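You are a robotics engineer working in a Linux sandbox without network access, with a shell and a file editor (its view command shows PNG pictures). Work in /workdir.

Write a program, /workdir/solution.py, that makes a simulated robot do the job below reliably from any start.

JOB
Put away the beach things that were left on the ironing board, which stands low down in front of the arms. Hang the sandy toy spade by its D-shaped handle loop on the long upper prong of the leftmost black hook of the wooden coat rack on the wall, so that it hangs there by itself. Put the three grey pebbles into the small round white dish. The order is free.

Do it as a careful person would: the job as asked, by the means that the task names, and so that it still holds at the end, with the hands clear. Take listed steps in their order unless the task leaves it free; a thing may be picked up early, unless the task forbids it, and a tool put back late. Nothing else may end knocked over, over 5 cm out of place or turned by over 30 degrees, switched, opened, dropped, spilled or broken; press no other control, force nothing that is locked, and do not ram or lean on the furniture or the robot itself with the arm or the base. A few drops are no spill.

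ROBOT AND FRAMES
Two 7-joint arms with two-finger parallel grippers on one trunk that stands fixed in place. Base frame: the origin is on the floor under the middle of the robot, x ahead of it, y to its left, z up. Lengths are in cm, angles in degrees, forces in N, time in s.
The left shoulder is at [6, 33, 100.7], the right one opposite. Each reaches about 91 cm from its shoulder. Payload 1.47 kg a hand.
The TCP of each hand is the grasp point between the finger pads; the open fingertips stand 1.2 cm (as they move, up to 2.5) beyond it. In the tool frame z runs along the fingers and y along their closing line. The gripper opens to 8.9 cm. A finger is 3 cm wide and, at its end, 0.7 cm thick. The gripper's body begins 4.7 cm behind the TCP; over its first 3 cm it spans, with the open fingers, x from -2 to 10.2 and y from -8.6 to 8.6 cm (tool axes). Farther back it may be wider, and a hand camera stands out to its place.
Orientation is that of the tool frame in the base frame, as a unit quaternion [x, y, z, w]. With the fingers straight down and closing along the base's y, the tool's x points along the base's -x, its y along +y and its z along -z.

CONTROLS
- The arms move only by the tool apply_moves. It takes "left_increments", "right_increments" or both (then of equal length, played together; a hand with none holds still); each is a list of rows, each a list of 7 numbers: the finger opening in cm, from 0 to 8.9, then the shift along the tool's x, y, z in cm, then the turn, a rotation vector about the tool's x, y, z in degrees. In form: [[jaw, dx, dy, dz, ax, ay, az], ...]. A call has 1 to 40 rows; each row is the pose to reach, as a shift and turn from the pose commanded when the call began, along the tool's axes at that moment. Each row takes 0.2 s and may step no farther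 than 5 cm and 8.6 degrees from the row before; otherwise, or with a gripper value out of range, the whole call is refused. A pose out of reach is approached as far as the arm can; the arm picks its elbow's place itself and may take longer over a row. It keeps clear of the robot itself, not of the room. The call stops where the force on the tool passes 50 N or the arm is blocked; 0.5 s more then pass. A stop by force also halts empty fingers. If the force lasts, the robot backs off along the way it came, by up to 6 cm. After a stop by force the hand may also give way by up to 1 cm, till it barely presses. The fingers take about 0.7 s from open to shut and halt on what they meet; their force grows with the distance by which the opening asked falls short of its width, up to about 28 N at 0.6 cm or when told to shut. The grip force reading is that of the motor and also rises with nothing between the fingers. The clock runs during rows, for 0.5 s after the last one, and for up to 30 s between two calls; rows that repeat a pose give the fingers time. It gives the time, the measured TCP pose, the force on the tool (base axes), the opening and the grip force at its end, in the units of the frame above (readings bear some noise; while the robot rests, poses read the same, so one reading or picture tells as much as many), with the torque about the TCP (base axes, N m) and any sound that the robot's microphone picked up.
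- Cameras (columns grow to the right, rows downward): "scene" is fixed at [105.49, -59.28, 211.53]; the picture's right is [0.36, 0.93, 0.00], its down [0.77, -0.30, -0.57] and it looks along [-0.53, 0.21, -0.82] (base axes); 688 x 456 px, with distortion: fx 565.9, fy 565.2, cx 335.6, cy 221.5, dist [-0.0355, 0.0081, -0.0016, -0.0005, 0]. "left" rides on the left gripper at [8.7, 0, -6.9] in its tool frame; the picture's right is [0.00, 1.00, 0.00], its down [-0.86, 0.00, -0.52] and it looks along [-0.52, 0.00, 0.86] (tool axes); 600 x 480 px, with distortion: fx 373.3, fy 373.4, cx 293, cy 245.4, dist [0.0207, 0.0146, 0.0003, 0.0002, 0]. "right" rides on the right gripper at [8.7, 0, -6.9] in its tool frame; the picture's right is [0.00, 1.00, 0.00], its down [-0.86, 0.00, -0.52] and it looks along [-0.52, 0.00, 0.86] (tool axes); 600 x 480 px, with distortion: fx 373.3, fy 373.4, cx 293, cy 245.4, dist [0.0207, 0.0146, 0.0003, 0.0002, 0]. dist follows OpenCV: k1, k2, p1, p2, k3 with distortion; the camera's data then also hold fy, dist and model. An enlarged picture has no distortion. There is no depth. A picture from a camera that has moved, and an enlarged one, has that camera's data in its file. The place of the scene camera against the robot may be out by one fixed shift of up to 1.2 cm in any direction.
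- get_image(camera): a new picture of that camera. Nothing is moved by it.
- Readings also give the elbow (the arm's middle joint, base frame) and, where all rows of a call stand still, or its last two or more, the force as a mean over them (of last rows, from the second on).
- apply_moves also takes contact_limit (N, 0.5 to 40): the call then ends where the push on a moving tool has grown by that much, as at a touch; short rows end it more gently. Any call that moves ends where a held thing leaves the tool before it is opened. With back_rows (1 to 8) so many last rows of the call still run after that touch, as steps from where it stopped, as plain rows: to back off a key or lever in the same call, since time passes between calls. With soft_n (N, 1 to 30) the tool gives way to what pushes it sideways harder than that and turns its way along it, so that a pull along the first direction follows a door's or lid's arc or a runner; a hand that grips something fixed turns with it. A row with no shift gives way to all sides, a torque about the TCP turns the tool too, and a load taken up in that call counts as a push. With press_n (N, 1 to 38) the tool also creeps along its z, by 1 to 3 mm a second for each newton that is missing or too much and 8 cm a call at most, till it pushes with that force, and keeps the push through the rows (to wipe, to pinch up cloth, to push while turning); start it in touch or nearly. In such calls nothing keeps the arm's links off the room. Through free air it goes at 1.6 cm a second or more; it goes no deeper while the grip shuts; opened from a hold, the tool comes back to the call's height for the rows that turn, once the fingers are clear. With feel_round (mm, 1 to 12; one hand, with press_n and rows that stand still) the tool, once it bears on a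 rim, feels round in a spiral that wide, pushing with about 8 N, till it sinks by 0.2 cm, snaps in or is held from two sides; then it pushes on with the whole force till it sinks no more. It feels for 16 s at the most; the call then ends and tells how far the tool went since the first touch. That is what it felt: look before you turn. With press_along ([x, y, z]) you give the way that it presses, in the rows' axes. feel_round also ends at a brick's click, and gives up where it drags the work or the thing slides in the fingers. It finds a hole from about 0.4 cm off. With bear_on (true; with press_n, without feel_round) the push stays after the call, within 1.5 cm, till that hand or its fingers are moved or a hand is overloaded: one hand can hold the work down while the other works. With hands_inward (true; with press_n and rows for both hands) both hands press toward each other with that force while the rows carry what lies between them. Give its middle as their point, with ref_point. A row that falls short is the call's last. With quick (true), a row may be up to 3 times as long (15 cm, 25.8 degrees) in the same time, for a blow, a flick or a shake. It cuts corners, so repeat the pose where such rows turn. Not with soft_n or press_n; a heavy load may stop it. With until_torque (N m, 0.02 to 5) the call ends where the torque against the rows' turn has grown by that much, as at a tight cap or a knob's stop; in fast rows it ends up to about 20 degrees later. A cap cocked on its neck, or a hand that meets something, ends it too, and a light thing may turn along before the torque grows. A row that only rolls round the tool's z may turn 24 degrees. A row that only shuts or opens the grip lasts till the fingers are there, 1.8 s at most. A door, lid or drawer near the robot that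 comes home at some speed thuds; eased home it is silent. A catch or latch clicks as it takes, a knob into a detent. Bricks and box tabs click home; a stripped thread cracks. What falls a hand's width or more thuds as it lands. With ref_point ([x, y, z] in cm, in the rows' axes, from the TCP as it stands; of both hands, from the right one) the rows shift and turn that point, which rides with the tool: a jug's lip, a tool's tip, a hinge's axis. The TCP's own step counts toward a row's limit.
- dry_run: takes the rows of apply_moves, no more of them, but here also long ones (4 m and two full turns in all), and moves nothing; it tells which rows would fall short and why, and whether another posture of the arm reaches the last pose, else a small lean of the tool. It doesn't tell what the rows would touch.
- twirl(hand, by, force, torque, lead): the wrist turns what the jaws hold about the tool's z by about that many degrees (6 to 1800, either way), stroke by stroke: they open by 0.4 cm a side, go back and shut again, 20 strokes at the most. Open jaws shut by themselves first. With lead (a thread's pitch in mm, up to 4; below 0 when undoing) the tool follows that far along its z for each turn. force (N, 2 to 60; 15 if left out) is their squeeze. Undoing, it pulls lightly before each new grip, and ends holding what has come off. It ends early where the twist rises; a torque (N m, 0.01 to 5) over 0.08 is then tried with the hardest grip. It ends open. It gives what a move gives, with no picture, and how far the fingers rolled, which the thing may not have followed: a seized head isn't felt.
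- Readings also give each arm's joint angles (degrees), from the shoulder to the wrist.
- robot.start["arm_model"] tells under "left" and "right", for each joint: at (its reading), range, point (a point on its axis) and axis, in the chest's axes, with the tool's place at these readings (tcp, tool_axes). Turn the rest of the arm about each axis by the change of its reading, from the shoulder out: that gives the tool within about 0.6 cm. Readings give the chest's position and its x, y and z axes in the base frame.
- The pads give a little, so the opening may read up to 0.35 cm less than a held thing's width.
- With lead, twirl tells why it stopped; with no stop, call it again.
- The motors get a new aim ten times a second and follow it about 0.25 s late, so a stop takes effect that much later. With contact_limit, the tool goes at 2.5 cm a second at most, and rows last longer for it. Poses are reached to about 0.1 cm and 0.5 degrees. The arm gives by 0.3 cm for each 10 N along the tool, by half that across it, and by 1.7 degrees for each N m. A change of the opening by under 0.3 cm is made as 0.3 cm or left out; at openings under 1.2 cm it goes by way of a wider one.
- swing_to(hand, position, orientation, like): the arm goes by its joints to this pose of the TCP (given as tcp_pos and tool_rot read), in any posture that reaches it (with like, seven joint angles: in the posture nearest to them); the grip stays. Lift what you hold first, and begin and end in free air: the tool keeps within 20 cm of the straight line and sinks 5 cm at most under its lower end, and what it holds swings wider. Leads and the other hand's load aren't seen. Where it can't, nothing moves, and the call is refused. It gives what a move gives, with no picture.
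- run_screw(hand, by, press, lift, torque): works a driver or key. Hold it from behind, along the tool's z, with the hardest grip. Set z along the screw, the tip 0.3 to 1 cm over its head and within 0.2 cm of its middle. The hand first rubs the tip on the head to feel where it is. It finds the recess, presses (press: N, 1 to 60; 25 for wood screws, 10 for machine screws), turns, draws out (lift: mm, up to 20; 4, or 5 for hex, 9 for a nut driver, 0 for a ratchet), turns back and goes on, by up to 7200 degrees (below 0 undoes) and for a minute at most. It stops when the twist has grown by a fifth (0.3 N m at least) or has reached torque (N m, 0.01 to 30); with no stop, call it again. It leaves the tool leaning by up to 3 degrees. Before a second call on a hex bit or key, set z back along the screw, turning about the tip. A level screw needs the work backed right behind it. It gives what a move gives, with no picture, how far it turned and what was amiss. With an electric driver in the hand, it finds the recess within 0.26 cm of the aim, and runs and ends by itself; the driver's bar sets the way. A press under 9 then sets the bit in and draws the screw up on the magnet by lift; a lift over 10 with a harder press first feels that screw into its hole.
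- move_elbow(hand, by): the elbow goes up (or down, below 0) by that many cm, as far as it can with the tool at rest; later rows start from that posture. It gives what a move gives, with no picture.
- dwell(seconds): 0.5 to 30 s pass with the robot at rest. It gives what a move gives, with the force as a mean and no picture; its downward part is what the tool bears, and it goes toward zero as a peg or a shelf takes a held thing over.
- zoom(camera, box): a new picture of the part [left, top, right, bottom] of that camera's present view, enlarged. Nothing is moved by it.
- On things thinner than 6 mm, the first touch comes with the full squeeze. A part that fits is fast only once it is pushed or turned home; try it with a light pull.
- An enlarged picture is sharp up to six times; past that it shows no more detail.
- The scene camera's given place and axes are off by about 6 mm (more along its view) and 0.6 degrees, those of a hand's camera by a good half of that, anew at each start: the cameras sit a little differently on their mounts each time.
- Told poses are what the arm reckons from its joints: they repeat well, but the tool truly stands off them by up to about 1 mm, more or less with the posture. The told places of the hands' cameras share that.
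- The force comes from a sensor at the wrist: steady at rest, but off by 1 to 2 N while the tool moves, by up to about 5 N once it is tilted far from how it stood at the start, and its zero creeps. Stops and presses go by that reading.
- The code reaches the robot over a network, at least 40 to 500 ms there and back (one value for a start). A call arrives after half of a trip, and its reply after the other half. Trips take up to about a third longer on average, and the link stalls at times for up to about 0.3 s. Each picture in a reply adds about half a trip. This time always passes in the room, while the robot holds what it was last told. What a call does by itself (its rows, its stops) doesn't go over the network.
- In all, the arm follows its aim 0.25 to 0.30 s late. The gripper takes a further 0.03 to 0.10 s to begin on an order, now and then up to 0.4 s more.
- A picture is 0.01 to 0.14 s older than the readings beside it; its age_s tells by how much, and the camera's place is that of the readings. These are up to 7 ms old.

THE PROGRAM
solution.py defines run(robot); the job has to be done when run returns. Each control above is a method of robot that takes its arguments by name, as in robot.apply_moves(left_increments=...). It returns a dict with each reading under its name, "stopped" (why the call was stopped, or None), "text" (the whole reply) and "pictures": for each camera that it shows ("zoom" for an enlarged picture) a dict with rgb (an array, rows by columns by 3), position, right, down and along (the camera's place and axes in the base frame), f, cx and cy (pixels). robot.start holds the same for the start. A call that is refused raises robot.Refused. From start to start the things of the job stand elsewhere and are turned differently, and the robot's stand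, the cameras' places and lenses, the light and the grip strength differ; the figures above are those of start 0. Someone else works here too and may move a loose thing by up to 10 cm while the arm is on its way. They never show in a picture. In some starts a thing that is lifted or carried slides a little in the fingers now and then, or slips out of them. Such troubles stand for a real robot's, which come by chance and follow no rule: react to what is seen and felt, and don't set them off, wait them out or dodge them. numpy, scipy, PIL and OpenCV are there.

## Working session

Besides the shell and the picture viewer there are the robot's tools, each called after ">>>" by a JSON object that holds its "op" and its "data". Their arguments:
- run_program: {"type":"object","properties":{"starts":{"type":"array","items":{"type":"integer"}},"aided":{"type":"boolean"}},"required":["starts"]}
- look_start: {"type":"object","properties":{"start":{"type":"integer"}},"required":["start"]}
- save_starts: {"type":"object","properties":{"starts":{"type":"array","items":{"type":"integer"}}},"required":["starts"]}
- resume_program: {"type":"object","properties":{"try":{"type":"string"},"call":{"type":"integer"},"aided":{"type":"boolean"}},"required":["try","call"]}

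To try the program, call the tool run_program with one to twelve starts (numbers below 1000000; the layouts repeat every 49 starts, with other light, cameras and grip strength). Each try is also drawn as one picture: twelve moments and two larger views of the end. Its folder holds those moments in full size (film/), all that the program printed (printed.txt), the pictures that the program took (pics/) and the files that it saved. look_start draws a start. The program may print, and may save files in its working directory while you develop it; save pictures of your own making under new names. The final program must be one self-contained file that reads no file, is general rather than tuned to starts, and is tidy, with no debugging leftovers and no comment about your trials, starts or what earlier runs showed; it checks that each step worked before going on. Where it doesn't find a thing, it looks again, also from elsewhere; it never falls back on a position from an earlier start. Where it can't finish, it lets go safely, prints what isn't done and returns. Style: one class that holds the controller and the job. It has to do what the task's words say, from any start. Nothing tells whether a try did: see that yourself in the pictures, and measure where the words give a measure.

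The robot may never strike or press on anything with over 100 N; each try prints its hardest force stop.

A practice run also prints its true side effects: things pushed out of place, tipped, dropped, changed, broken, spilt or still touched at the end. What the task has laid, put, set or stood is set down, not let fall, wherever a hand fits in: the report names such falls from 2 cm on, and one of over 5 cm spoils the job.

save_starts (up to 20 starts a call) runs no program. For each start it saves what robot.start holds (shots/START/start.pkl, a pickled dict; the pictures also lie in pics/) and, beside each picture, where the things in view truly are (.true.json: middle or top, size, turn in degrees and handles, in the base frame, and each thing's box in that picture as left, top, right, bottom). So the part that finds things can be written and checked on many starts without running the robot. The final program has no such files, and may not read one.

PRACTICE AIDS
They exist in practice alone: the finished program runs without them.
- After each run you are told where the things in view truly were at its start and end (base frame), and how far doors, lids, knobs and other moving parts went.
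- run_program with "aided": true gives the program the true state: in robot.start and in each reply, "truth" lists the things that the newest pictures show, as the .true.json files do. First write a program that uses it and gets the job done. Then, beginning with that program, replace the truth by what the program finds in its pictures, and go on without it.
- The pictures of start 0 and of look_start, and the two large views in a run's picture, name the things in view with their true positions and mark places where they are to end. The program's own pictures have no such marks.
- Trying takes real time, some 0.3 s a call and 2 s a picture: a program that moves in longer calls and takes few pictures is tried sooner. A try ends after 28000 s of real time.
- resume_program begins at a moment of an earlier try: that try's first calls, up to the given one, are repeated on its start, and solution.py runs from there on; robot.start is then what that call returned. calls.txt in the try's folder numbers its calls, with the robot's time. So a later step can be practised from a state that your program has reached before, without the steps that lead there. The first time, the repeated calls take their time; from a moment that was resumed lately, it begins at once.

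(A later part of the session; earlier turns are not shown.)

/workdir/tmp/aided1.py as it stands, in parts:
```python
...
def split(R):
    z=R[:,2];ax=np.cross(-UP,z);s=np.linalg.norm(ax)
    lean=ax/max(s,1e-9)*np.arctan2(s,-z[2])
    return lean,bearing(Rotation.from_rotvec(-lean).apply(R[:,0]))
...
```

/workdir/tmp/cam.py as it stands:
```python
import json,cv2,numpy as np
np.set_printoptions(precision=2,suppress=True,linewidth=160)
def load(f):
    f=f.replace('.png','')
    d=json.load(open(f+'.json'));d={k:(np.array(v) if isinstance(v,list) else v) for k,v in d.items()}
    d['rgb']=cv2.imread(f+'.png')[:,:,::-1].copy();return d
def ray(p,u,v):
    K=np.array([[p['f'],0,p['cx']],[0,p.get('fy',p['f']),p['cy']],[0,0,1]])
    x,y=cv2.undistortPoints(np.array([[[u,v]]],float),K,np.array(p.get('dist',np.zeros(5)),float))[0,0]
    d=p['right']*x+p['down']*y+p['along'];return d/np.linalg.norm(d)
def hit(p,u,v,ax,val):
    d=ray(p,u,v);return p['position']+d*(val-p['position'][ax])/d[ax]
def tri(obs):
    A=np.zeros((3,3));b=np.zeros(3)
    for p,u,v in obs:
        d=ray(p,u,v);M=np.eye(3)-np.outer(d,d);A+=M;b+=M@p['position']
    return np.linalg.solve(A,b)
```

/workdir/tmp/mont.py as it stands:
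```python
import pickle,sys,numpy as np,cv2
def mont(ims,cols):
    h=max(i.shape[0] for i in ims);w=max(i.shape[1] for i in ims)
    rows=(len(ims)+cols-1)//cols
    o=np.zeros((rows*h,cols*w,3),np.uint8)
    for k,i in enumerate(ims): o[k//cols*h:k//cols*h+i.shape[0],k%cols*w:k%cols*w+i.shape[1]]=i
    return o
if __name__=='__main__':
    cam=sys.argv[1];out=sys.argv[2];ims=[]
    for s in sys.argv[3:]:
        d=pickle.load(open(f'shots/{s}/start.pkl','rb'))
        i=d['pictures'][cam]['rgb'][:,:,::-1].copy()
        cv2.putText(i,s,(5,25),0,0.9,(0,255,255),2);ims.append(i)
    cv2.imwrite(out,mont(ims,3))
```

```bash
cd /workdir; sed -n 760,1200p tmp/core.py
```

```text
            return self.hook.knob + poses[..., :3] @ basis, frames

        def score(poses, fineness):
            return self.edge_score(view, outline, *placed(poses), max(0.4 * fineness, 0.09))

        pose, quality = climb(score, [-2.9, 0, -1.9, 18], [0.5, 0.4, 0.4, 6], count=7, rounds=4)
        return quality > 0.45 and self.prong_in_front(view, *placed(pose))

    def leave_spade(self, hand):
        """Let go of the hung spade, draw back and see that it stays."""
        out = -level(self.hook.facing)
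        self.move(hand, jaw=2.4)
        self.move(hand, jaw=7.0)
        self.load = None
        self.move(hand, self.pose(hand)[0] + 15 * out + 3 * UP, pace=1.5)
        self.hung = self.spade_hangs(self.look(hand))
        self.move(hand, self.pose(hand)[0] + 10 * out)
        self.hung = self.hung or self.spade_hangs(self.look(hand))

    def hang_spade(self):
        hand = None
        for attempt in range(5):
            if not self.hook:
                self.find_hook()
                hand = self.hook.hand
                self.move(hand, self.pose(hand)[0] - 5 * level(self.hook.facing))
            if (attempt or not self.spade) and not self.survey(lambda: self.spade):
                raise RuntimeError("the spade wasn't found on the board")
            hand = self.hook.hand
            if not self.pick_spade(hand):
                continue
            if self.thread_loop(hand):
                self.leave_spade(hand)
            elif self.holds(hand):
                self.put_back(hand)
                self.hook = None
            self.park(hand)
            if self.hung:
                self.spade = None
                return
        raise RuntimeError("the spade couldn't be hung")

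    def put_back(self, hand):
        """Set what the hand holds down again where it was taken from."""
        grip = self.load
        self.move(hand, grip.point + CARRY * UP, grip.tool)
        self.move(hand, grip.point - 0.5 * UP, grip.tool, pace=0.2, touch=3)
        self.release(hand, grip.opening)

    # ---------------------------------------------------------------- the pebbles

    def least_tilt(self, hand, point, heading, most):
        """The least tilt with which the hand works at this place and a little above it."""
        for tilt in range(0, most + 1, 3):
            if self.reaches(hand, np.r_[point[:2], self.top + 9], attitude(heading, tilt)):
                return tilt
        return None

    def dish_tilt(self, hand):
        """The least tilt with which the hand reaches into the dish, or None."""
        heading = bearing(self.dish.point - self.shoulder[hand])
        return self.least_tilt(hand, self.dish.point + level(heading), heading, 39)

    def plan_pebble_grip(self, pebble, hands=HANDS):
        """The best grip: across the narrow side, upright, clear, by a hand that serves the dish."""
        plans = []
        for hand in hands:
            outward, at_dish = bearing(pebble.point - self.shoulder[hand]), self.dish_tilt(hand)
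            for heading in outward + np.arange(-100, 101, 5):
                least = self.least_tilt(hand, pebble.point, heading, 51)
                if least is None:
                    continue
                tilt = max(least, min(at_dish or 0, 30) - 12)
                tool, ahead, aside = attitude(heading, tilt), level(heading), level(heading + 90)
                across, along = pebble.outline @ aside[:2], pebble.outline @ ahead[:2]
                middle = (aside * (across.max() + across.min()) + ahead * (along.max() + along.min())) / 2
                width = np.ptp(across)
                if not self.reaches(hand, middle + (self.top + 8) * UP, tool):
                    continue
                point = middle - ahead * min(0.4, 0.03 * tilt) + self.grasp_height(tilt, width) * UP
                gap, opening = max((min(self.clearance(point, tool, width + spare, pebble), 0.6), width + spare)
                                   for spare in (2.5, 1.4))
                detour = 4 if at_dish is None or tilt > at_dish + 25 else (at_dish / 22) ** 2
                cost = (4 * width + (tilt / 22) ** 2 + ((heading - outward) / 150) ** 2 + detour
                        + 15 * (0.6 - gap))
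                inside = tool.T @ (middle + pebble.point[2] * UP - point)
                plans.append(SimpleNamespace(cost=cost, hand=hand, heading=heading, tilt=tilt, point=point,
                                             tool=tool, opening=opening, inside=inside))
        return min(plans, key=lambda plan: plan.cost, default=None)

    def pick_pebble(self, pebble, grip):
        """Take a close look at the pebble, follow it if it has moved, and lift it."""
        hand = grip.hand
        self.make_room(hand)
        self.go(hand, grip.point + 6.5 * UP, grip.tool, grip.opening)
        self.notice(self.look(hand))
        if not any(known is pebble for known in self.pebbles):
            return False
        grip = self.plan_pebble_grip(pebble, [hand])
        self.pebbles = [known for known in self.pebbles if known is not pebble]
        return grip is not None and self.grasp(hand, grip, 1.5, 5.2)

    def carry(self, hand, point, tool, height=CARRY, **how):
        """Take the held pebble over this place, its underside so high above the board."""
        middle = np.r_[point[:2], self.top + height + PEBBLE_HEIGHT / 2]
        return self.move(hand, middle - tool @ self.load.inside, tool, **how)

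    def underside(self, hand):
        tcp, tool = self.pose(hand)
        return (tcp + tool @ self.load.inside)[2] - PEBBLE_HEIGHT / 2 - self.top

    def set_aside(self, hand):
        """Set the held pebble on a bare place that both hands reach well."""
        between = np.mean([self.shoulder[side] for side in HANDS], axis=0) + [42, 0, 0]
        for _ in range(3):
            spot = self.free_spot(hand, between)
            heading = bearing(spot - self.shoulder[hand])
            tool = attitude(heading, self.load.tilt)
            if not self.carry(hand, spot - 4 * level(heading), tool):
                break
            view = self.look(hand)
            self.notice(view)
            if self.bare(view, spot + level(heading), 3):
                self.carry(hand, spot, tool)
                self.carry(hand, spot, tool, -0.6, pace=0.2, touch=2.5)
                return self.release(hand, self.load.opening)
        if self.holds(hand):
            self.put_back(hand)

    def plan_set_down(self, hand):
        """The tool's attitude at the dish and the pebble's offset from its middle.

        The pebbles go in turn to the far and the near wall, so that the heap stays low.
        """
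        if self.dish_tilt(hand) is None or self.width(hand) > 3.9:
            return None
        axis = bearing(self.dish.point - np.mean([self.shoulder[side] for side in HANDS], axis=0))
        plans = []
        for heading in axis + np.arange(-60, 61, 5):
            least = self.least_tilt(hand, self.dish.point + level(heading), heading, 39)
            if least is not None:
                tilt = max(least, self.load.tilt - 12)
                plans.append((((heading - axis) / 30) ** 2 + (tilt / 15) ** 2, heading, tilt))
        if not plans or min(plans)[2] > 39:
            return None
        _, heading, tilt = min(plans)
        tool, side = attitude(heading, tilt), -1 if self.in_dish == 1 else 1
        points = (self.hand_points(self.width(hand)) - self.load.inside) @ tool.T
        lowest = DISH_FLOOR + PEBBLE_HEIGHT * (0.5 if self.in_dish == 0 else 1.2)
        points = points[points[:, 2] + lowest < DISH_HEIGHT]
        for offset in np.arange(1.3, -0.1, -0.1)[:, None] * side * level(heading):
            if apart(points, -offset).max() < DISH_RIM - DISH_WALL - 0.3:
                break
        return heading, tool, offset

    def sight_dish(self, hand):
        """Carry the pebble up to the dish and measure where that stands; gives the set-down's plan."""
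        farther = False
        for _ in range(5):
            plan, expected = self.plan_set_down(hand), self.dish
            if plan is None:
                return None
            back, height = (10, CARRY + 9) if farther else (4.5, CARRY)
            if not self.carry(hand, expected.point - back * level(plan[0]), plan[1], height):
                return None
            self.notice(self.look(hand))
            found = self.dish is not expected
            if found and not farther and apart(self.dish.point, expected.point) < 2:
                return self.plan_set_down(hand)
            if farther and not found:
                return None
            farther = not found
        return None

    def set_in_dish(self, hand):
        """Lower the held pebble into the dish till it touches, and let go; True if that was done."""
        limit = (DISH_FLOOR + 0.9, DISH_FLOOR + 2.4, DISH_HEIGHT - 0.4)[min(self.in_dish, 2)]
        for share, slack in ((1, 0), (0.6, 0.3), (-0.6, 0.3), (0.3, 1.0)):
            plan = self.sight_dish(hand)
            if plan is None:
                return False
            _, tool, offset = plan
            place = self.dish.point + share * offset
            if not self.carry(hand, place, tool, pace=1.5):
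                return False
            touched = not self.carry(hand, place, tool, DISH_FLOOR - 0.35, pace=0.15, touch=2.5)
            if not self.holds(hand) or (touched and self.underside(hand) < limit + slack):
                self.release(hand, max(self.width(hand), 3.0) + 0.6)
                return True
            self.carry(hand, place, tool, pace=1.0)
        return False

    def gather_pebbles(self):
        for _ in range(4 * PEBBLES + 2):
            self.survey(lambda: self.dish and len(self.pebbles) + self.in_dish >= PEBBLES)
            if not self.dish:
                raise RuntimeError("the dish wasn't found")
            self.in_dish = min(self.in_dish, max(0, PEBBLES - len(self.pebbles)))
            if not self.pebbles:
                break
            choices = [(pebble, self.plan_pebble_grip(pebble)) for pebble in self.pebbles]
            choices = [choice for choice in choices if choice[1]]
            if not choices or all(self.dish_tilt(hand) is None for hand in HANDS):
                raise RuntimeError("the dish or a pebble is out of reach")
            pebble, grip = min(choices, key=lambda choice: choice[1].cost)
            if not self.pick_pebble(pebble, grip):
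                continue
            if self.set_in_dish(grip.hand):
                self.in_dish += 1
            elif self.holds(grip.hand):
                self.set_aside(grip.hand)
        if self.in_dish < PEBBLES:
            raise RuntimeError(f"only {self.in_dish} of the {PEBBLES} pebbles are known to be in the dish")

    # ---------------------------------------------------------------- the job

    def prepare(self):
        for hand in HANDS:
            self.swing_home(hand)
        self.find_board()
        self.feel_board("right")

    def attempt(self, step):
        """Run a step; if it fails, set down what is held and give the reason."""
        try:
            step()
            return None
        except (RuntimeError, self.robot.Refused) as trouble:
            for hand in filter(self.holds, HANDS):
                self.put_back(hand)
            return str(trouble)

    def run(self):
        troubles = {"Nothing is done": self.attempt(self.prepare)}
        if not any(troubles.values()):
            steps = {"The spade isn't hung": self.hang_spade, "Not all pebbles are put away": self.gather_pebbles}
            troubles = {name: self.attempt(step) for name, step in steps.items()}
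            # One kind of thing may have been in the way of the other.
            troubles = {name: self.attempt(steps[name]) for name in steps if troubles[name]}
        for hand in HANDS:
            self.attempt(lambda: self.park(hand))
        lines = [f"{name}: {trouble}." for name, trouble in troubles.items() if trouble]
        print("\n".join(lines) or "The spade hangs on the leftmost hook and the pebbles are in the dish.")


def run(robot):
    BeachThings(robot).run()
```

```bash
cd /workdir; ls runs/015_start8; grep -n -v "look" runs/015_start8/log.txt | cut -c1-230 | sed -n 1,215p
```

```text
calls.txt
film
film.png
log.txt
pics
printed.txt
solution.py
1:  #1 4s swing left [ 34.01  30.   123.69] q [  1 -27   3  97   2 111   4] w 8.88 F [-0.3, 0.1, -0.5]  
2:  #2 8s swing right [ 33.94 -30.03 123.71] q [  2 -28   2  97   1 110   4] w 8.88 F [0.2, -0.1, 0.0]  
3:  #3 10s apply left [ 59.04  17.98 126.06] q [  2  -7  16  90 -10  62  21] w 8.88 F [0.3, -0.5, -0.9]  
5:  #5 13s apply left [ 48.9   18.   125.96] q [  4 -26  15 107  -6  64  21] w 8.88 F [0.2, -0.4, -0.7]  
7:calibrate (<>) -> True [ 8.68 -0.05 -6.84] 
8:board_height (<>,<>) -> (87.14,0.92)  
9:  #7 18s apply right [ 59.07 -18.16 125.93] q [  3  -7  15  91 -10  62  21] w 8.88 F [0.2, -0.8, 1.5]  
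11:  #9 21s apply right [ 49.03 -17.94 126.02] q [  5 -25  15 106  -6  64  22] w 8.88 F [0.2, -1.0, 1.1]  
13:calibrate (<>) -> True [ 8.76 -0.27 -7.01] 
14:board_height (<>,<>) -> (87.41,0.76)  
15:outline_board ((<>,<>,<>,<>)) -> None (87.28,[ 51.39 -58.84],[88.59 47.16]) 
16:notice (<>,<>,<>,<>) -> None (dish,<point=[82.89  6.51 87.28] quality=0.58>,spade,<point=[ 60.16 -23.15  88.03] heading=-89.62 quality=0.78>,(<point=[ 84.03 -16.28  88.18] area=8.46>,<point=[72.   19.46 88.18] area=7.56>,<point
17:  #11 26s apply left [ 34.01  29.99 123.77] q [  4 -27   1  97   1 110   5] w 8.88 F [-0.1, 0.0, -0.1]  
18:free_spot (right,[ 50.99 -18.02 100.71]) -> [ 65.39 -32.84  87.28]  
19:  #12 30s apply right [ 65.36 -32.77  97.59] q [-2 24  3 84 -1 72  1] w 4.99 F [0.5, -0.3, -0.1]  
21:calibrate (<>) -> True [ 8.76 -0.27 -6.99] 
22:  #14 34s apply right [ 65.38 -32.77  90.93] q [-2 27  2 91 -1 62  1] w 4.99 F [0.4, -0.3, 0.1]  
23:  #15 37s apply right [ 65.38 -32.79  90.2 ] q [-2 27  2 92 -1 61  1] w 4.99 F [0.1, -0.4, 0.6] stopped in row 11 (right hand): the force on the tool changed by as much as 
24:move (right,[ 65.39 -32.84  87.54]) -> False  
25:  #16 40s apply right [ 65.37 -32.9   97.38] q [-2 24  2 84 -1 72  1] w 4.99 F [0.4, -0.2, 0.1]  
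26:feel_board (right) -> None 87.94 
27:attempt (fn) -> None  
28:  #17 46s apply right [ 24.3  -29.7  156.61] q [  26  -22   25   98 -120  131   54] w 8.88 F [2.0, -3.7, -1.4]  
30:  #19 50s apply right [ 39.83 -29.52 151.45] q [  22   -4   20   89 -118  128   68] w 8.88 F [1.7, -3.6, -1.6]  
32:locate_hooks (<>,<>) -> [[ 40.06 -61.91 164.97] [ 24.12 -61.89 165.03]]  
33:  #21 53s apply right [ 35.08 -44.09 159.7 ] q [  23  -28    2   98 -113   95   66] w 8.88 F [1.7, -3.7, -1.2]  
35:  #23 57s apply right [ 45.01 -44.18 154.66] q [  16    2    2   77 -118  114   68] w 8.88 F [1.9, -3.6, -1.7]  
37:locate_hooks (<>,<>) -> [[ 24.21 -61.7  165.11] [ 40.04 -61.84 165.05]]  
38:find_hook () -> None <hand=right knob=[ 40.04 -61.84 165.05] facing=-90.06> 
39:  #25 60s apply right [ 45.11 -39.2  154.65] q [  20    6    5   73 -121  120   64] w 8.88 F [1.6, -3.9, -1.7]  
40:  #26 64s apply right [ 59.97 -13.11 100.96] q [  8  39  40  64 -46 105 131] w 4.75 F [0.8, -1.4, -0.6]  
42:notice (<>) -> None (dish,<point=[82.89  6.51 87.28] quality=0.58>,spade,<point=[ 60.04 -22.87  88.69] heading=-90.00 quality=0.78>,(<point=[ 84.03 -16.28  88.18] area=8.46>,<point=[72.   19.46 88.18] area=7.56>,<point=[86.9  -
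43:  #28 67s apply right [ 60.   -12.84 100.92] q [  8  39  40  64 -46 105 132] w 4.75 F [0.7, -0.6, -1.2]  
44:  #29 72s apply right [ 60.01 -12.87  90.94] q [  5  42  40  77 -47  93 139] w 4.75 F [1.0, -0.7, -1.0]  
45:  #30 73s apply right [ 60.04 -12.84  91.02] q [  5  42  40  76 -47  93 138] w 1.6 F [0.9, -1.0, 1.3]  
46:  #31 75s apply right [ 60.02 -12.85  95.84] q [  6  40  39  71 -46  98 135] w 1.6 F [1.2, -0.7, -1.7]  
47:grasp (right,<point=[ 60.04 -12.87  90.95] opening=4.80 inside=[-1.39 -0.    1.81] fit=[10.3  0.  30. ]>,1.00,2.30) -> True  
48:pick_spade (right) -> True  
49:  #32 80s apply right [ 40.21 -42.7  157.61] q [   8    1   21   60 -106  115   57] w 1.6 F [2.6, -3.2, -2.7]  
51:check_grip (right) -> <> [10.26  0.   27.75] 
52:  #34 87s apply right [ 40.03 -54.02 160.98] q [ -2   2  11  50 -94  98  52] w 1.6 F [2.1, -2.9, -2.6]  
53:  #35 88s apply right [ 39.97 -54.47 161.19] q [ -3   3  11  48 -94  97  51] w 1.6 F [2.1, -2.6, -2.3]  
55:check_grip (right) -> <> [10.11 -0.15 26.62] 
56:  #37 90s apply right [ 40.13 -54.51 161.29] q [ -2   5  11  44 -94  98  49] w 1.6 F [2.0, -2.9, -2.6]  
57:  #38 94s apply right [ 39.96 -57.86 157.49] q [ -7  -5   6  64 -86  91  58] w 1.6 F [1.8, -2.9, -2.5]  
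59:check_grip (right) -> <> [10.11 -0.15 26.62] 
60:prong_in_front (<>,[ 40.   -64.64 164.75],R) -> True  
61:  #40 97s apply right [ 40.03 -58.97 156.15] q [-16 -13  10  79 -89  82  67] w 1.6 F [1.8, -3.1, -2.3]  
62:  #41 100s apply right [ 40.05 -58.3  155.68] q [-16 -14  10  81 -90  83  68] w 1.6 F [2.3, -3.1, -2.3] stopped in row 10 (right hand): the force on the tool changed by as much as 
63:move (right,[ 40.02 -58.23 155.54],R) -> False  
64:thread_loop (right) -> True  
65:  #42 102s apply right [ 40.03 -58.31 155.7 ] q [-16 -14  10  81 -90  83  68] w 2.4 F [2.3, -3.1, -1.6]  
66:  #43 103s apply right [ 40.03 -58.32 155.69] q [-16 -14  10  81 -90  83  68] w 6.96 F [2.2, -3.0, -1.5]  
67:  #44 106s apply right [ 40.07 -43.34 158.69] q [  -8   -3   32   65 -104  110   59] w 6.96 F [2.1, -3.3, -1.8]  
69:prong_in_front (<>,[ 40.09 -64.43 163.3 ],R) -> True  
70:spade_hangs (<>) -> True  
71:  #46 109s apply right [ 40.25 -33.33 158.65] q [  11   13   42   51 -132  127   48] w 6.96 F [2.4, -3.3, -1.8]  
72:  #47 114s apply right [ 33.89 -30.04 123.7 ] q [-26 -30  18  97  10 112  -6] w 8.83 F [0.5, -0.3, 0.1]  
73:  #48 116s swing right [ 34.01 -30.06 123.72] q [  0 -28   4  97   2 110   4] w 8.83 F [0.2, -0.3, 0.0]  
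74:attempt (fn) -> None  
75:  #49 120s apply left [ 58.44  15.12 125.3 ] q [  6  -6  17  91 -13  62  26] w 8.88 F [0.1, 0.2, -1.1]  
77:  #51 123s apply right [ 58.4  -24.97 125.13] q [ -1 -12  10  98  -4  59  10] w 8.83 F [0.2, -0.7, 0.9]  
79:notice (<>,<>) -> None (dish,<point=[82.54  6.56 87.94] quality=0.59>,spade,None,(<point=[ 83.63 -16.29  88.84] area=8.35>,<point=[86.83 -8.2  88.84] area=8.51>,<point=[71.87 19.59 88.84] area=7.42>)) 0.4cpu
80:  #53 127s apply right [ 33.93 -29.89 123.7 ] q [  0 -28   4  97   2 110   4] w 8.83 F [0.8, 0.0, -0.3]  
81:  #54 130s apply left [71.37 19.6  97.47] q [ -1  26  14  87  -2  50 -15] w 5.28 F [0.3, 0.0, -0.6]  
83:notice (<>) -> None (dish,<point=[82.54  6.56 87.94] quality=0.59>,spade,None,(<point=[ 83.63 -16.29  88.84] area=8.35>,<point=[86.83 -8.2  88.84] area=8.51>,<point=[71.74 19.29 88.84] area=8.54>)) 0.2cpu
84:  #56 132s apply left [71.44 19.42 97.43] q [ 3 26 10 87 -4 50 -3] w 5.28 F [0.0, 0.6, -0.9]  
85:  #57 136s apply left [71.38 19.37 90.87] q [ 3 29 10 93 -5 40 -3] w 5.28 F [-0.1, 0.6, -0.6]  
86:  #58 138s apply left [71.38 19.37 90.89] q [ 3 29 10 93 -5 40 -3] w 3.08 F [-0.2, 0.6, -0.7]  
87:  #59 140s apply left [71.39 19.38 95.84] q [ 3 27 10 89 -4 46 -3] w 3.08 F [-0.2, 0.2, -1.2]  
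88:grasp (left,<cost=14.97 hand=left heading=-16.76 tilt=18 point=[71.42 19.42 90.88] opening=5.40 inside=[-0.25  0.    2.06]>,1.50,5.20) -> True  
89:pick_pebble (<point=[71.74 19.29 88.84] area=8.54>,<cost=14.45 hand=left heading=-26.49 tilt=18 point=[71.39 19.58 90.88] opening=5.27 inside=[-0.25  0.    2.07]>) -> True  
90:plan_set_down (left) -> (-0.08,R,[-0.  0. -0.])  
91:  #60 142s apply left [77.09  6.71 95.56] q [ 26  38  -4  80 -21  31  38] w 3.08 F [0.1, 0.2, -1.6]  
93:notice (<>) -> None (dish,<point=[82.64  6.81 87.94] quality=0.49>,spade,None,(<point=[ 83.63 -16.29  88.84] area=8.35>,<point=[86.83 -8.2  88.84] area=8.51>)) 0.3cpu
94:plan_set_down (left) -> (0.09,R,[-0. -0. -0.])  
95:  #62 145s apply left [81.61  6.63 95.67] q [ 23  48  -2  62 -18  37  33] w 3.08 F [0.2, -0.6, -2.0]  
96:  #63 150s apply left [81.61  6.82 92.07] q [ 23  50  -3  65 -19  33  35] w 3.08 F [0.5, -0.1, -1.5]  
97:  #64 153s apply left [81.63  6.76 91.68] q [ 23  51  -3  64 -19  34  34] w 3.08 F [0.3, -0.3, -0.5] stopped in row 6 (left hand): the force on the tool changed by as much as w 
98:move (left,[81.63  6.81 90.9 ],R) -> False  
99:release underside 1.02 rel dish [-0.01 -0.04  1.92]
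100:  #65 154s apply left [81.64  6.74 91.73] q [ 23  51  -3  64 -19  34  34] w 3.72 F [1.2, -0.4, 0.0]  
101:  #66 156s apply left [81.59  6.82 97.37] q [ 23  48  -2  59 -17  41  32] w 3.72 F [0.0, 0.1, -1.3]  
102:set_in_dish (left) -> True  
103:  #67 157s apply left [81.62  6.81 97.97] q [ 23  48  -2  59 -17  42  31] w 3.72 F [0.0, -0.3, -1.3]  
104:  #68 161s apply left [ 33.96  30.03 123.55] q [ 13 -28  -4  98  -2 110   9] w 8.88 F [0.0, -0.2, -0.4]  
105:  #69 164s apply left [ 58.29  14.83 125.22] q [ 14  -6   9  91 -14  63  26] w 8.88 F [0.1, -0.1, -0.7]  
107:  #71 167s apply right [ 58.42 -24.92 125.26] q [  0 -12  10  98  -4  59  11] w 8.83 F [0.2, -0.8, 1.3]  
109:notice (<>,<>) -> None (dish,<point=[82.14  6.56 87.94] quality=0.62>,spade,None,(<point=[ 83.7  -16.05  88.84] area=8.27>,<point=[86.85 -8.18 88.84] area=8.69>)) 0.4cpu
110:  #73 171s apply left [ 34.04  30.05 123.77] q [ 14 -27  -4  97  -2 111   9] w 8.88 F [0.0, 0.4, -0.6]  
111:  #74 175s apply right [ 83.31 -16.33  97.49] q [  9  49   9  55 -19  49  25] w 5.56 F [0.2, -0.6, 0.6]  
113:notice (<>) -> None (dish,<point=[82.14  6.56 87.94] quality=0.62>,spade,None,(<point=[ 83.78 -16.13  88.84] area=9.07>,<point=[87.13 -8.2  88.84] area=9.62>)) 0.2cpu
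114:  #76 178s apply right [ 83.37 -16.18  97.47] q [ 12  50   6  52 -20  51  32] w 5.56 F [0.6, -0.5, 0.6]  
115:  #77 182s apply right [ 83.31 -16.39  90.84] q [ 12  52   4  61 -22  41  35] w 5.56 F [0.3, -0.7, 0.9]  
116:  #78 183s apply right [ 83.34 -16.3   90.89] q [ 12  52   4  60 -22  41  35] w 3.31 F [0.6, -0.5, 1.0]  
117:  #79 185s apply right [ 83.34 -16.33  95.91] q [ 12  50   5  56 -20  48  32] w 3.31 F [0.6, -0.6, 0.4]  
118:grasp (right,<cost=18.32 hand=right heading=-7.75 tilt=30 point=[ 83.34 -16.26  90.92] opening=5.61 inside=[-0.69  0.    2.  ]>,1.50,5.20) -> True  
119:pick_pebble (<point=[ 83.78 -16.13  88.84] area=9.07>,<cost=17.95 hand=right heading=-2.68 tilt=30 point=[ 83.32 -16.26  90.92] opening=5.52 inside=[-0.69  0.    2.  ]>) -> True  
120:plan_set_down (right) -> None  
121:set_in_dish (right) -> False  
122:free_spot (right,[ 47.99  -0.02 100.71]) -> [59.39 -0.84 87.94]  
123:  #80 188s apply right [55.56 -3.12 95.97] q [  6   5  26 125  -6  20   4] w 3.31 F [0.1, -0.5, 1.0]  
125:notice (<>) -> None (dish,<point=[82.14  6.56 87.94] quality=0.62>,spade,None,(<point=[87.13 -8.2  88.84] area=9.62>)) 0.2cpu
126:  #82 190s apply right [59.1  -1.04 95.94] q [  8  13  24 115 -11  23   8] w 3.31 F [-0.2, -0.4, 1.5]  
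127:  #83 196s apply right [59.06 -1.05 91.21] q [  9  18  22 118 -19  17  14] w 3.31 F [0.2, -0.5, 1.2]  
128:  #84 198s apply right [59.09 -1.07 90.87] q [  9  18  22 118 -19  16  14] w 3.31 F [0.0, -0.6, 2.2] stopped in row 5 (right hand): the force on the tool changed by as much as  
129:move (right,[59.05 -1.04 90.32],R) -> False  
130:release underside -0.04 rel dish [-22.7   -7.42   0.86]
131:  #85 199s apply right [59.09 -1.07 90.87] q [  9  18  22 118 -19  16  14] w 5.64 F [0.0, -0.6, 1.8]  
132:  #86 201s apply right [59.06 -1.   97.47] q [  5  12  27 115 -11  25   8] w 5.64 F [0.0, -0.2, 1.3]  
133:set_aside (right) -> None  
134:  #87 202s apply right [59.05 -1.06 97.87] q [  5  12  27 114 -11  26   8] w 5.64 F [-0.2, -0.5, 1.3]  
135:  #88 204s apply right [59.06 -1.03 97.99] q [  5  12  27 114 -11  26   7] w 5.64 F [0.0, -0.5, 1.4]  
136:  #89 207s apply right [ 34.09 -30.14 123.62] q [ -8 -28   8  97   4 111   1] w 8.88 F [0.9, -0.1, -0.5]  
137:  #90 211s apply left [ 58.41  15.14 125.29] q [ 15  -6   8  91 -15  62  27] w 8.88 F [0.2, -0.1, -1.2]  
139:  #92 215s apply right [ 58.37 -25.   125.31] q [ -8 -13  16  98  -2  59   9] w 8.88 F [0.4, -0.6, 1.2]  
141:notice (<>,<>) -> None (dish,<point=[82.14  6.61 87.94] quality=0.63>,spade,None,(<point=[59.29 -0.66 88.84] area=8.36>,<point=[86.8  -8.24 88.84] area=8.57>)) 0.5cpu
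142:  #94 219s apply right [ 33.99 -29.97 123.71] q [ -9 -28   8  97   5 110   0] w 8.88 F [0.3, -0.2, -0.3]  
143:  #95 222s apply left [58.79 -1.06 97.37] q [ 26  25  14  87 -24  62  72] w 5.47 F [0.4, 0.5, -0.7]  
145:notice (<>) -> None (dish,<point=[82.14  6.61 87.94] quality=0.63>,spade,None,(<point=[59.22 -0.78 88.84] area=9.19>,<point=[86.8  -8.24 88.84] area=8.57>)) 0.2cpu
146:  #97 225s apply left [58.92 -1.1  97.44] q [ 26  25  14  87 -24  62  72] w 5.47 F [0.4, 0.2, -0.7]  
147:  #98 228s apply left [58.96 -1.07 90.83] q [ 27  28  13  93 -27  53  76] w 5.47 F [0.1, 0.1, -0.4]  
148:  #99 230s apply left [58.97 -1.08 90.85] q [ 27  28  13  93 -27  53  76] w 3.24 F [0.1, 0.3, -0.6]  
149:  #100 232s apply left [59.01 -1.04 95.86] q [ 27  25  14  89 -25  60  73] w 3.24 F [0.2, 0.1, -0.9]  
150:grasp (left,<cost=15.22 hand=left heading=22.62 tilt=18 point=[58.93 -1.04 90.87] opening=5.54 inside=[-0.25  0.    2.06]>,1.50,5.20) -> True  
151:pick_pebble (<point=[59.22 -0.78 88.84] area=9.19>,<cost=14.83 hand=left heading=22.74 tilt=18 point=[58.96 -1.   90.88] opening=5.44 inside=[-0.25 -0.    2.06]>) -> True  
152:plan_set_down (left) -> (-10.02,R,[-0.3   0.05 -0.  ])  
153:  #101 234s apply left [76.77  7.67 95.68] q [  9  37  16  80 -27  33  28] w 3.24 F [0.1, -0.3, -1.3]  
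155:notice (<>) -> None (dish,<point=[82.59  6.46 87.94] quality=0.44>,spade,None,(<point=[86.8  -8.24 88.84] area=8.57>)) 0.3cpu
156:plan_set_down (left) -> (-0.16,R,[-0.3  0.  -0. ])  
157:  #103 237s apply left [81.29  6.46 95.63] q [ 16  48   9  62 -29  39  38] w 3.24 F [0.3, 0.3, -1.7]  
158:  #104 242s apply left [81.24  6.47 93.06] q [ 17  49   8  64 -30  36  39] w 3.24 F [0.2, 0.3, -0.9] stopped in row 20 (left hand): the force on the tool changed by as much as  
159:move (left,[81.28  6.47 90.9 ],R) -> False  
160:release underside 2.41 rel dish [-0.35 -0.    3.31]
161:  #105 244s apply left [81.25  6.52 93.05] q [ 17  49   8  64 -30  36  40] w 3.79 F [0.5, 0.2, -1.1]  
162:  #106 245s apply left [81.24  6.47 97.46] q [ 17  47   9  60 -28  41  37] w 3.79 F [0.2, -0.1, -1.1]  
163:set_in_dish (left) -> True  
164:  #107 246s apply left [81.23  6.5  97.92] q [ 17  47   9  60 -28  42  36] w 3.79 F [0.4, 0.0, -1.2]  
165:  #108 248s apply left [81.22  6.4  98.01] q [ 17  47   9  60 -28  42  37] w 3.79 F [0.2, 0.2, -1.6]  
166:  #109 253s apply left [ 33.92  29.96 123.6 ] q [  1 -28   3  97   2 110   4] w 8.88 F [0.0, 0.9, -0.4]  
167:  #110 256s apply left [ 58.52  15.19 125.13] q [  2  -6  20  91 -12  62  25] w 8.88 F [0.4, 0.3, -0.6]  
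169:  #112 260s apply right [ 58.44 -24.99 125.19] q [ -9 -13  17  98  -2  59   9] w 8.88 F [0.3, -0.8, 1.1]  
171:notice (<>,<>) -> None (dish,<point=[82.19  6.61 87.94] quality=0.64>,spade,None,(<point=[86.91 -8.2  88.84] area=7.92>)) 0.5cpu
172:  #114 264s apply left [ 34.07  29.81 123.64] q [  1 -27   4  97   1 110   4] w 8.88 F [-0.5, 0.6, 0.0]  
173:  #115 269s apply right [86.97 -8.66 97.58] q [  7  58  19  48 -17  34   0] w 5.69 F [0.2, -0.7, 1.9]  
175:notice (<>) -> None (dish,<point=[82.19  6.61 87.94] quality=0.64>,spade,None,(<point=[87.2  -8.05 88.84] area=9.47>)) 0.2cpu
176:  #117 272s apply right [86.88 -8.27 97.36] q [  2  59  28  51 -14  31 -15] w 5.69 F [-0.4, -0.4, 2.2]  
177:  #118 276s apply right [86.93 -8.44 90.99] q [  1  63  28  55 -14  23 -16] w 5.69 F [-0.4, -0.7, 2.1]  
178:  #119 279s apply right [86.93 -8.42 91.01] q [  1  63  28  55 -14  23 -16] w 3.12 F [-0.2, -0.4, 3.9]  
179:  #120 281s apply right [86.85 -8.34 95.73] q [  1  60  28  53 -13  28 -16] w 3.08 F [0.0, -0.5, 1.7]  
180:grasp (right,<cost=20.64 hand=right heading=32.09 tilt=45 point=[86.89 -8.36 90.83] opening=5.61 inside=[-1.13  0.    1.69]>,1.50,5.20) -> True  
181:pick_pebble (<point=[87.2  -8.05 88.84] area=9.47>,<cost=20.27 hand=right heading=22.05 tilt=42 point=[86.74 -8.61 90.86] opening=5.66 inside=[-1.05  0.    1.77]>) -> True  
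182:plan_set_down (right) -> None  
183:set_in_dish (right) -> False  
184:free_spot (right,[ 47.99  -0.02 100.71]) -> [59.39 -0.84 87.94]  
185:  #121 284s apply right [55.58 -3.19 95.8 ] q [ 13   4  15 136 -18  -5  15] w 3.08 F [-0.2, 0.1, 1.6]  
187:notice (<>) -> None (dish,<point=[82.19  6.61 87.94] quality=0.64>,spade,None,()) 0.2cpu
188:  #123 286s apply right [59.11 -1.12 95.86] q [ 21  11   7 127 -22  -3  19] w 3.08 F [0.2, -0.8, 1.9]  
189:  #124 292s apply right [59.09 -1.04 91.16] q [ 34  17  -7 128 -24 -11  22] w 3.08 F [0.1, -0.3, 1.6]  
190:  #125 293s apply right [59.01 -0.92 91.15] q [ 34  17  -8 128 -23 -11  22] w 3.08 F [-0.2, -0.7, 2.1] stopped in row 3 (right hand): the force on the tool changed by as much as  
191:move (right,[59.05 -1.04 90.23],R) -> False  
192:release underside 0.32 rel dish [-22.84  -7.33   1.22]
193:  #126 295s apply right [59.02 -1.05 91.14] q [ 34  17  -8 128 -23 -11  22] w 5.64 F [-0.1, -0.4, 2.1]  
194:  #127 297s apply right [59.04 -0.96 97.49] q [ 17   9  12 126 -18   0  16] w 5.64 F [-0.3, -0.5, 1.9]  
195:set_aside (right) -> None  
196:  #128 298s apply right [59.07 -1.03 97.86] q [ 16   9  13 126 -18   0  15] w 5.64 F [-0.1, -0.5, 2.1]  
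197:  #129 299s apply right [59.09 -1.   97.99] q [ 16   9  13 126 -17   0  14] w 5.64 F [-0.1, -0.5, 1.9]  
198:  #130 304s apply right [ 34.09 -30.35 123.51] q [ -7 -28   7  98   4 110   0] w 8.88 F [0.3, 0.3, -0.3]  
199:  #131 306s apply left [ 58.41  14.86 125.44] q [  2  -6  20  90 -13  62  25] w 8.88 F [0.2, 0.4, -0.5]  
201:  #133 310s apply right [ 58.36 -24.94 125.22] q [ -7 -13  16  98  -2  59   9] w 8.88 F [0.2, -0.5, 0.8]  
203:notice (<>,<>) -> None (dish,<point=[82.34  6.71 87.94] quality=0.63>,spade,None,(<point=[59.36 -0.77 88.84] area=8.66>)) 0.4cpu
204:  #135 314s apply right [ 33.89 -29.93 123.75] q [ -8 -28   8  97   4 111   1] w 8.88 F [0.7, 0.3, -0.5]  
205:  #136 318s apply left [58.99 -1.06 97.52] q [ 20  28  24  82 -31  69  84] w 5.4 F [0.1, 0.5, -1.1]  
207:notice (<>) -> None (dish,<point=[82.34  6.71 87.94] quality=0.63>,spade,None,(<point=[59.24 -0.73 88.84] area=9.77>)) 0.2cpu
208:  #138 321s apply left [59.   -1.07 97.5 ] q [ 21  29  24  82 -31  69  85] w 5.4 F [0.2, 0.7, -0.9]  
209:  #139 324s apply left [58.93 -1.1  90.83] q [ 21  31  22  88 -33  61  88] w 5.4 F [0.2, 0.7, -0.9]  
210:  #140 326s apply left [58.92 -1.11 90.86] q [ 21  31  22  88 -33  61  88] w 3.24 F [0.4, 0.4, -0.9]  
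211:  #141 328s apply left [58.85 -1.1  95.87] q [ 21  29  23  84 -31  67  85] w 3.24 F [0.4, 0.7, -1.0]  
212:grasp (left,<cost=15.25 hand=left heading=32.66 tilt=18 point=[58.96 -1.03 90.87] opening=5.54 inside=[-0.25  0.    2.06]>,1.50,5.20) -> True  
213:pick_pebble (<point=[59.24 -0.73 88.84] area=9.77>,<cost=14.73 hand=left heading=32.69 tilt=18 point=[59.08 -1.08 90.88] opening=5.41 inside=[-0.25 -0.    2.06]>) -> True  
214:plan_set_down (left) -> (-14.96,R,[ 0.87 -0.23  0.  ])  
215:  #142 331s apply left [77.17  8.2  95.7 ] q [ -2  40  30  79 -36  35  26] w 3.24 F [0.2, 0.6, -1.7]  
217:notice (<>) -> None (dish,<point=[82.59  6.46 87.94] quality=0.45>,spade,None,()) 0.3cpu
218:plan_set_down (left) -> (-0.16,R,[ 0.9 -0.   0. ])  
219:  #144 333s apply left [82.47  6.36 95.66] q [ 12  53  19  56 -39  44  40] w 3.24 F [0.3, 0.8, -1.5]  
220:  #145 336s apply left [82.43  6.4  95.01] q [ 12  53  19  56 -39  42  41] w 3.24 F [-0.2, -0.2, -0.5] stopped in row 7 (left hand): the force on the tool changed by as much as w 
221:move (left,[82.48  6.46 90.9 ],R) -> False  
222:  #146 337s apply left [82.55  6.57 95.62] q [ 12  53  19  55 -39  44  41] w 3.24 F [-0.1, 0.2, -1.8]  
223:plan_set_down (left) -> (-0.16,R,[ 0.9 -0.   0. ])  
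224:  #147 339s apply left [77.11  6.3  95.67] q [ 10  40  18  77 -41  36  48] w 3.24 F [0.2, 0.1, -1.9]  
226:notice (<>) -> None (dish,<point=[82.59  6.66 87.94] quality=0.45>,spade,None,()) 0.3cpu
227:plan_set_down (left) -> (-0.01,R,[ 0.9 -0.   0. ])  
228:  #149 342s apply left [82.1   6.69 95.65] q [ 12  51  18  58 -38  42  40] w 3.24 F [0.3, 0.1, -1.9]  
229:  #150 344s apply left [82.11  6.68 95.02] q [ 12  51  18  59 -38  42  41] w 3.24 F [0.5, 0.3, -0.7] stopped in row 8 (left hand): the force on the tool changed by as much as w 
230:move (left,[82.12  6.66 90.9 ],R) -> False  
231:  #151 346s apply left [82.1   6.71 95.64] q [ 12  51  18  58 -38  43  41] w 3.24 F [0.3, 0.1, -2.0]  
232:plan_set_down (left) -> (-0.01,R,[ 0.9 -0.   0. ])  
233:  #152 347s apply left [77.06  6.68 95.56] q [ 11  39  16  78 -41  36  48] w 3.24 F [-0.1, -0.2, -1.9]  
235:notice (<>) -> None (dish,<point=[82.54  6.71 87.94] quality=0.44>,spade,None,()) 0.3cpu
236:plan_set_down (left) -> (0.03,R,[0.9 0.  0. ])  
237:  #154 350s apply left [81.03  6.64 95.69] q [ 12  48  17  64 -38  40  42] w 3.24 F [-0.1, 0.2, -2.1]  
238:  #155 353s apply left [80.99  6.65 94.7 ] q [ 12  48  16  65 -39  39  43] w 3.24 F [0.2, 0.5, -0.6] stopped in row 10 (left hand): the force on the tool changed by as much as  
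239:move (left,[80.99  6.71 90.9 ],R) -> False  
240:release underside 4.06 rel dish [-0.53 -0.07  4.96]
241:  #156 354s apply left [80.99  6.65 94.69] q [ 12  48  16  65 -39  39  43] w 3.89 F [0.2, 0.3, -1.4]  
242:  #157 356s apply left [80.95  6.76 97.4 ] q [ 12  47  18  62 -37  42  41] w 3.89 F [0.1, 0.0, -1.4]  
243:set_in_dish (left) -> True  
244:  #158 357s apply left [80.94  6.74 97.97] q [ 12  47  18  62 -37  43  40] w 3.89 F [0.1, 0.0, -1.4]  
245:  #159 362s apply left [ 33.93  29.74 123.74] q [-11 -28  10  97   5 111   0] w 8.88 F [0.1, 0.6, -0.6]  
246:  #160 366s apply left [ 58.44  15.04 125.28] q [-10  -7  31  91 -10  62  24] w 8.88 F [0.4, -0.1, -1.2]  
248:  #162 369s apply right [ 58.46 -24.99 125.26] q [ -8 -12  16  97  -2  59   9] w 8.88 F [-0.1, -0.4, 0.9]  
250:notice (<>,<>) -> None (dish,<point=[82.24  6.76 87.94] quality=0.64>,spade,None,()) 0.5cpu
251:attempt (fn) -> None  
252:  #164 374s apply left [ 34.14  30.09 123.58] q [-11 -28  10  97   5 111  -1] w 8.88 F [-0.1, 0.3, -0.6]  
253:attempt (fn) -> None  
```

```bash
cd /workdir; ls runs/015_start14/pics | grep png | tr '\n' ' '; echo; ls runs/015_start8/pics | grep png | tr '\n' ' '; echo; cat tmp/off.py; cat tmp/data.py; cat tmp/m.py; grep -v "look" runs/015_start14/log.txt | grep -n -E "release|plan_set|grasp|set_in|slip|left the|feel_board|check_grip|RAISED|False" | cut -c1-200
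```

```text
000_left.png 000_right.png 000_scene.png 005_left.png 007_left.png 010_right.png 012_right.png 016_right.png 025_right.png 027_right.png 030_right.png 032_right.png 036_right.png 044_right.png 048_right.png 052_right.png 060_right.png 066_left.png 069_right.png 073_right.png 080_right.png 091_left.png 093_right.png 097_right.png 104_right.png 113_left.png 116_right.png 119_right.png 126_right.png 136_left.png 139_right.png 
000_left.png 000_right.png 000_scene.png 005_left.png 007_left.png 010_right.png 013_right.png 017_right.png 024_right.png 026_right.png 029_right.png 031_right.png 035_right.png 044_right.png 048_right.png 052_right.png 060_right.png 066_left.png 069_right.png 073_left.png 080_left.png 091_left.png 093_right.png 097_right.png 104_right.png 116_left.png 118_right.png 122_left.png 129_left.png 139_left.png 142_right.png 145_right.png 152_right.png 163_left.png 166_right.png 169_left.png 176_left.png 181_left.png 187_left.png 196_left.png 198_right.png 
import sys,importlib
sys.path.insert(0,'/workdir/tmp')
from data import *
import cv2,core,time
from core import *
from mont import mont
S0=pickle.load(open('/workdir/shots/0/start.pkl','rb'))
class Fake:
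    start=S0
    def get_image(s,camera):
        m=s.m;p,R=m['pose']
        return {'pictures':{camera:m['pic']},camera+'_tcp_pos':p,camera+'_tool_rot':Rotation.from_matrix(R).as_quat(),camera+'_width':m['w']}
def new():
    f=Fake();return BeachThings(f)
def see(J,m):
    J.robot.m=m;v=J.look(m['hand']);v.rgb=m['pic']['rgb'];return v
def truth(m,name): return [t for t in m['truth'] if name in t['name']]
import pickle,glob,sys,numpy as np
sys.path.insert(0,'/workdir/tmp')
from cam import load
def run_(d):
    meta=pickle.load(open(d+'/meta.pkl','rb'))
    fs=[f for f in sorted(glob.glob(d+'/pics/*.png')) if '000_' not in f and 'zoom' not in f]
    out=[]
    for f,m in zip(fs,meta):
        p=load(f);assert np.allclose(p['position'],m['pos'],atol=.05),(f,p['position'],m['pos'])
        m=dict(m);m['pic']=p;m['file']=f;out.append(m)
    return out
STARTS=[4,14,8,19,36,6,1,17,39,45]
import sys,cv2,numpy as np
sys.path.insert(0,'/workdir/tmp')
from mont import mont
out=sys.argv[1];cols=int(sys.argv[2]);sc=float(sys.argv[3]);ims=[]
for f in sys.argv[4:]:
    i=cv2.imread(f)
    if sc!=1:i=cv2.resize(i,None,fx=sc,fy=sc,interpolation=cv2.INTER_AREA)
    t=f.split('/');cv2.putText(i,(t[-3][-9:]+' ' if len(t)>2 else '')+t[-1][:-4],(3,14),0,0.45,(0,255,255),1);ims.append(i)
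cv2.imwrite(out,mont(ims,cols))
19:move (right,[63.46 -3.55 87.96]) -> False  
21:feel_board (right) -> None 87.91 
38:grasp (right,<point=[ 50.15 -22.9   90.92] opening=4.80 inside=[-1.39 -0.    1.81] fit=[10.3  0.  30. ]>,1.00,2.30) -> True  
41:check_grip (right) -> <> [10.11 -0.6  29.62] 
44:check_grip (right) -> <> [10.08 -0.6  28.88] 
47:check_grip (right) -> <> [10.08 -0.6  29.25] 
51:move (right,[ 29.95 -68.15 155.57],R) -> False  
72:grasp (right,<cost=11.69 hand=right heading=88.44 tilt=0 point=[45.86  4.74 90.58] opening=5.40 inside=[0.   0.   1.77]>,1.50,5.20) -> True  
74:plan_set_down (right) -> (-20.85,R,[ 1.03 -0.39  0.  ])  
77:plan_set_down (right) -> (-20.79,R,[ 1.03 -0.39  0.  ])  
81:move (right,[ 73.2  -25.5   90.83],R) -> False  
82:release underside 0.63 rel dish [ 1.04 -0.37  1.53]
85:set_in_dish (right) -> True  
98:grasp (right,<cost=12.41 hand=right heading=55.79 tilt=0 point=[ 60.46 -32.13  90.57] opening=5.56 inside=[0.   0.   1.76]>,1.50,5.20) -> True  
100:plan_set_down (right) -> (-20.93,R,[-0.93  0.36 -0.  ])  
103:plan_set_down (right) -> (-20.79,R,[-0.93  0.35 -0.  ])  
106:move (right,[ 71.39 -24.81  90.82],R) -> False  
107:release underside 2.14 rel dish [-0.94  0.31  3.04]
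110:set_in_dish (right) -> True  
123:grasp (right,<cost=12.00 hand=right heading=-32.47 tilt=0 point=[ 63.44 -14.71  90.58] opening=5.47 inside=[0.   0.   1.77]>,1.50,5.20) -> True  
125:plan_set_down (right) -> (-20.84,R,[ 0.93 -0.36  0.  ])  
128:plan_set_down (right) -> (-20.78,R,[ 0.93 -0.35  0.  ])  
131:move (right,[ 73.16 -25.47  90.82],R) -> False  
132:release underside 3.69 rel dish [ 0.98 -0.29  4.59]
135:set_in_dish (right) -> True  
```

```bash
cd /workdir; cat > tmp/dishcrop.py <<'E'
import sys,cv2,numpy as np,json
sys.path.insert(0,'/workdir/tmp')
from cam import load
from mont import mont
def crop(f,pt,r=6.5,size=260):
    p=load(f);d=np.array(pt)-p['position'];z=d@np.array(p['along'])
    u=d@np.array(p['right'])/z*p['f']+p['cx'];v=d@np.array(p['down'])/z*p['f']+p['cy'];h=r/z*p['f']
    M=np.array([[size/2/h,0,size/2-u*size/2/h],[0,size/2/h,size/2-v*size/2/h]])
    i=cv2.warpAffine(cv2.imread(f),M,(size,size),flags=cv2.INTER_CUBIC)
    cv2.putText(i,f[-13:-4],(3,14),0,0.45,(0,255,255),1);return i
if __name__=='__main__':
    ims=[crop('runs/015_start14/pics/%s.png'%n,(72.2,-25.1,90)) for n in '069_right 080_right 093_right 104_right 116_right 126_right 139_right 136_left'.split()]
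    ims+=[crop('runs/015_start8/pics/%s.png'%n,(82.6,6.7,90)) for n in '066_left 080_left 091_left 129_left 139_left 176_left 196_left 198_right'.split()]
    cv2.imwrite('tmp/o.png',mont(ims,4))
E
python3 tmp/dishcrop.py
```

```text
(no output)
```

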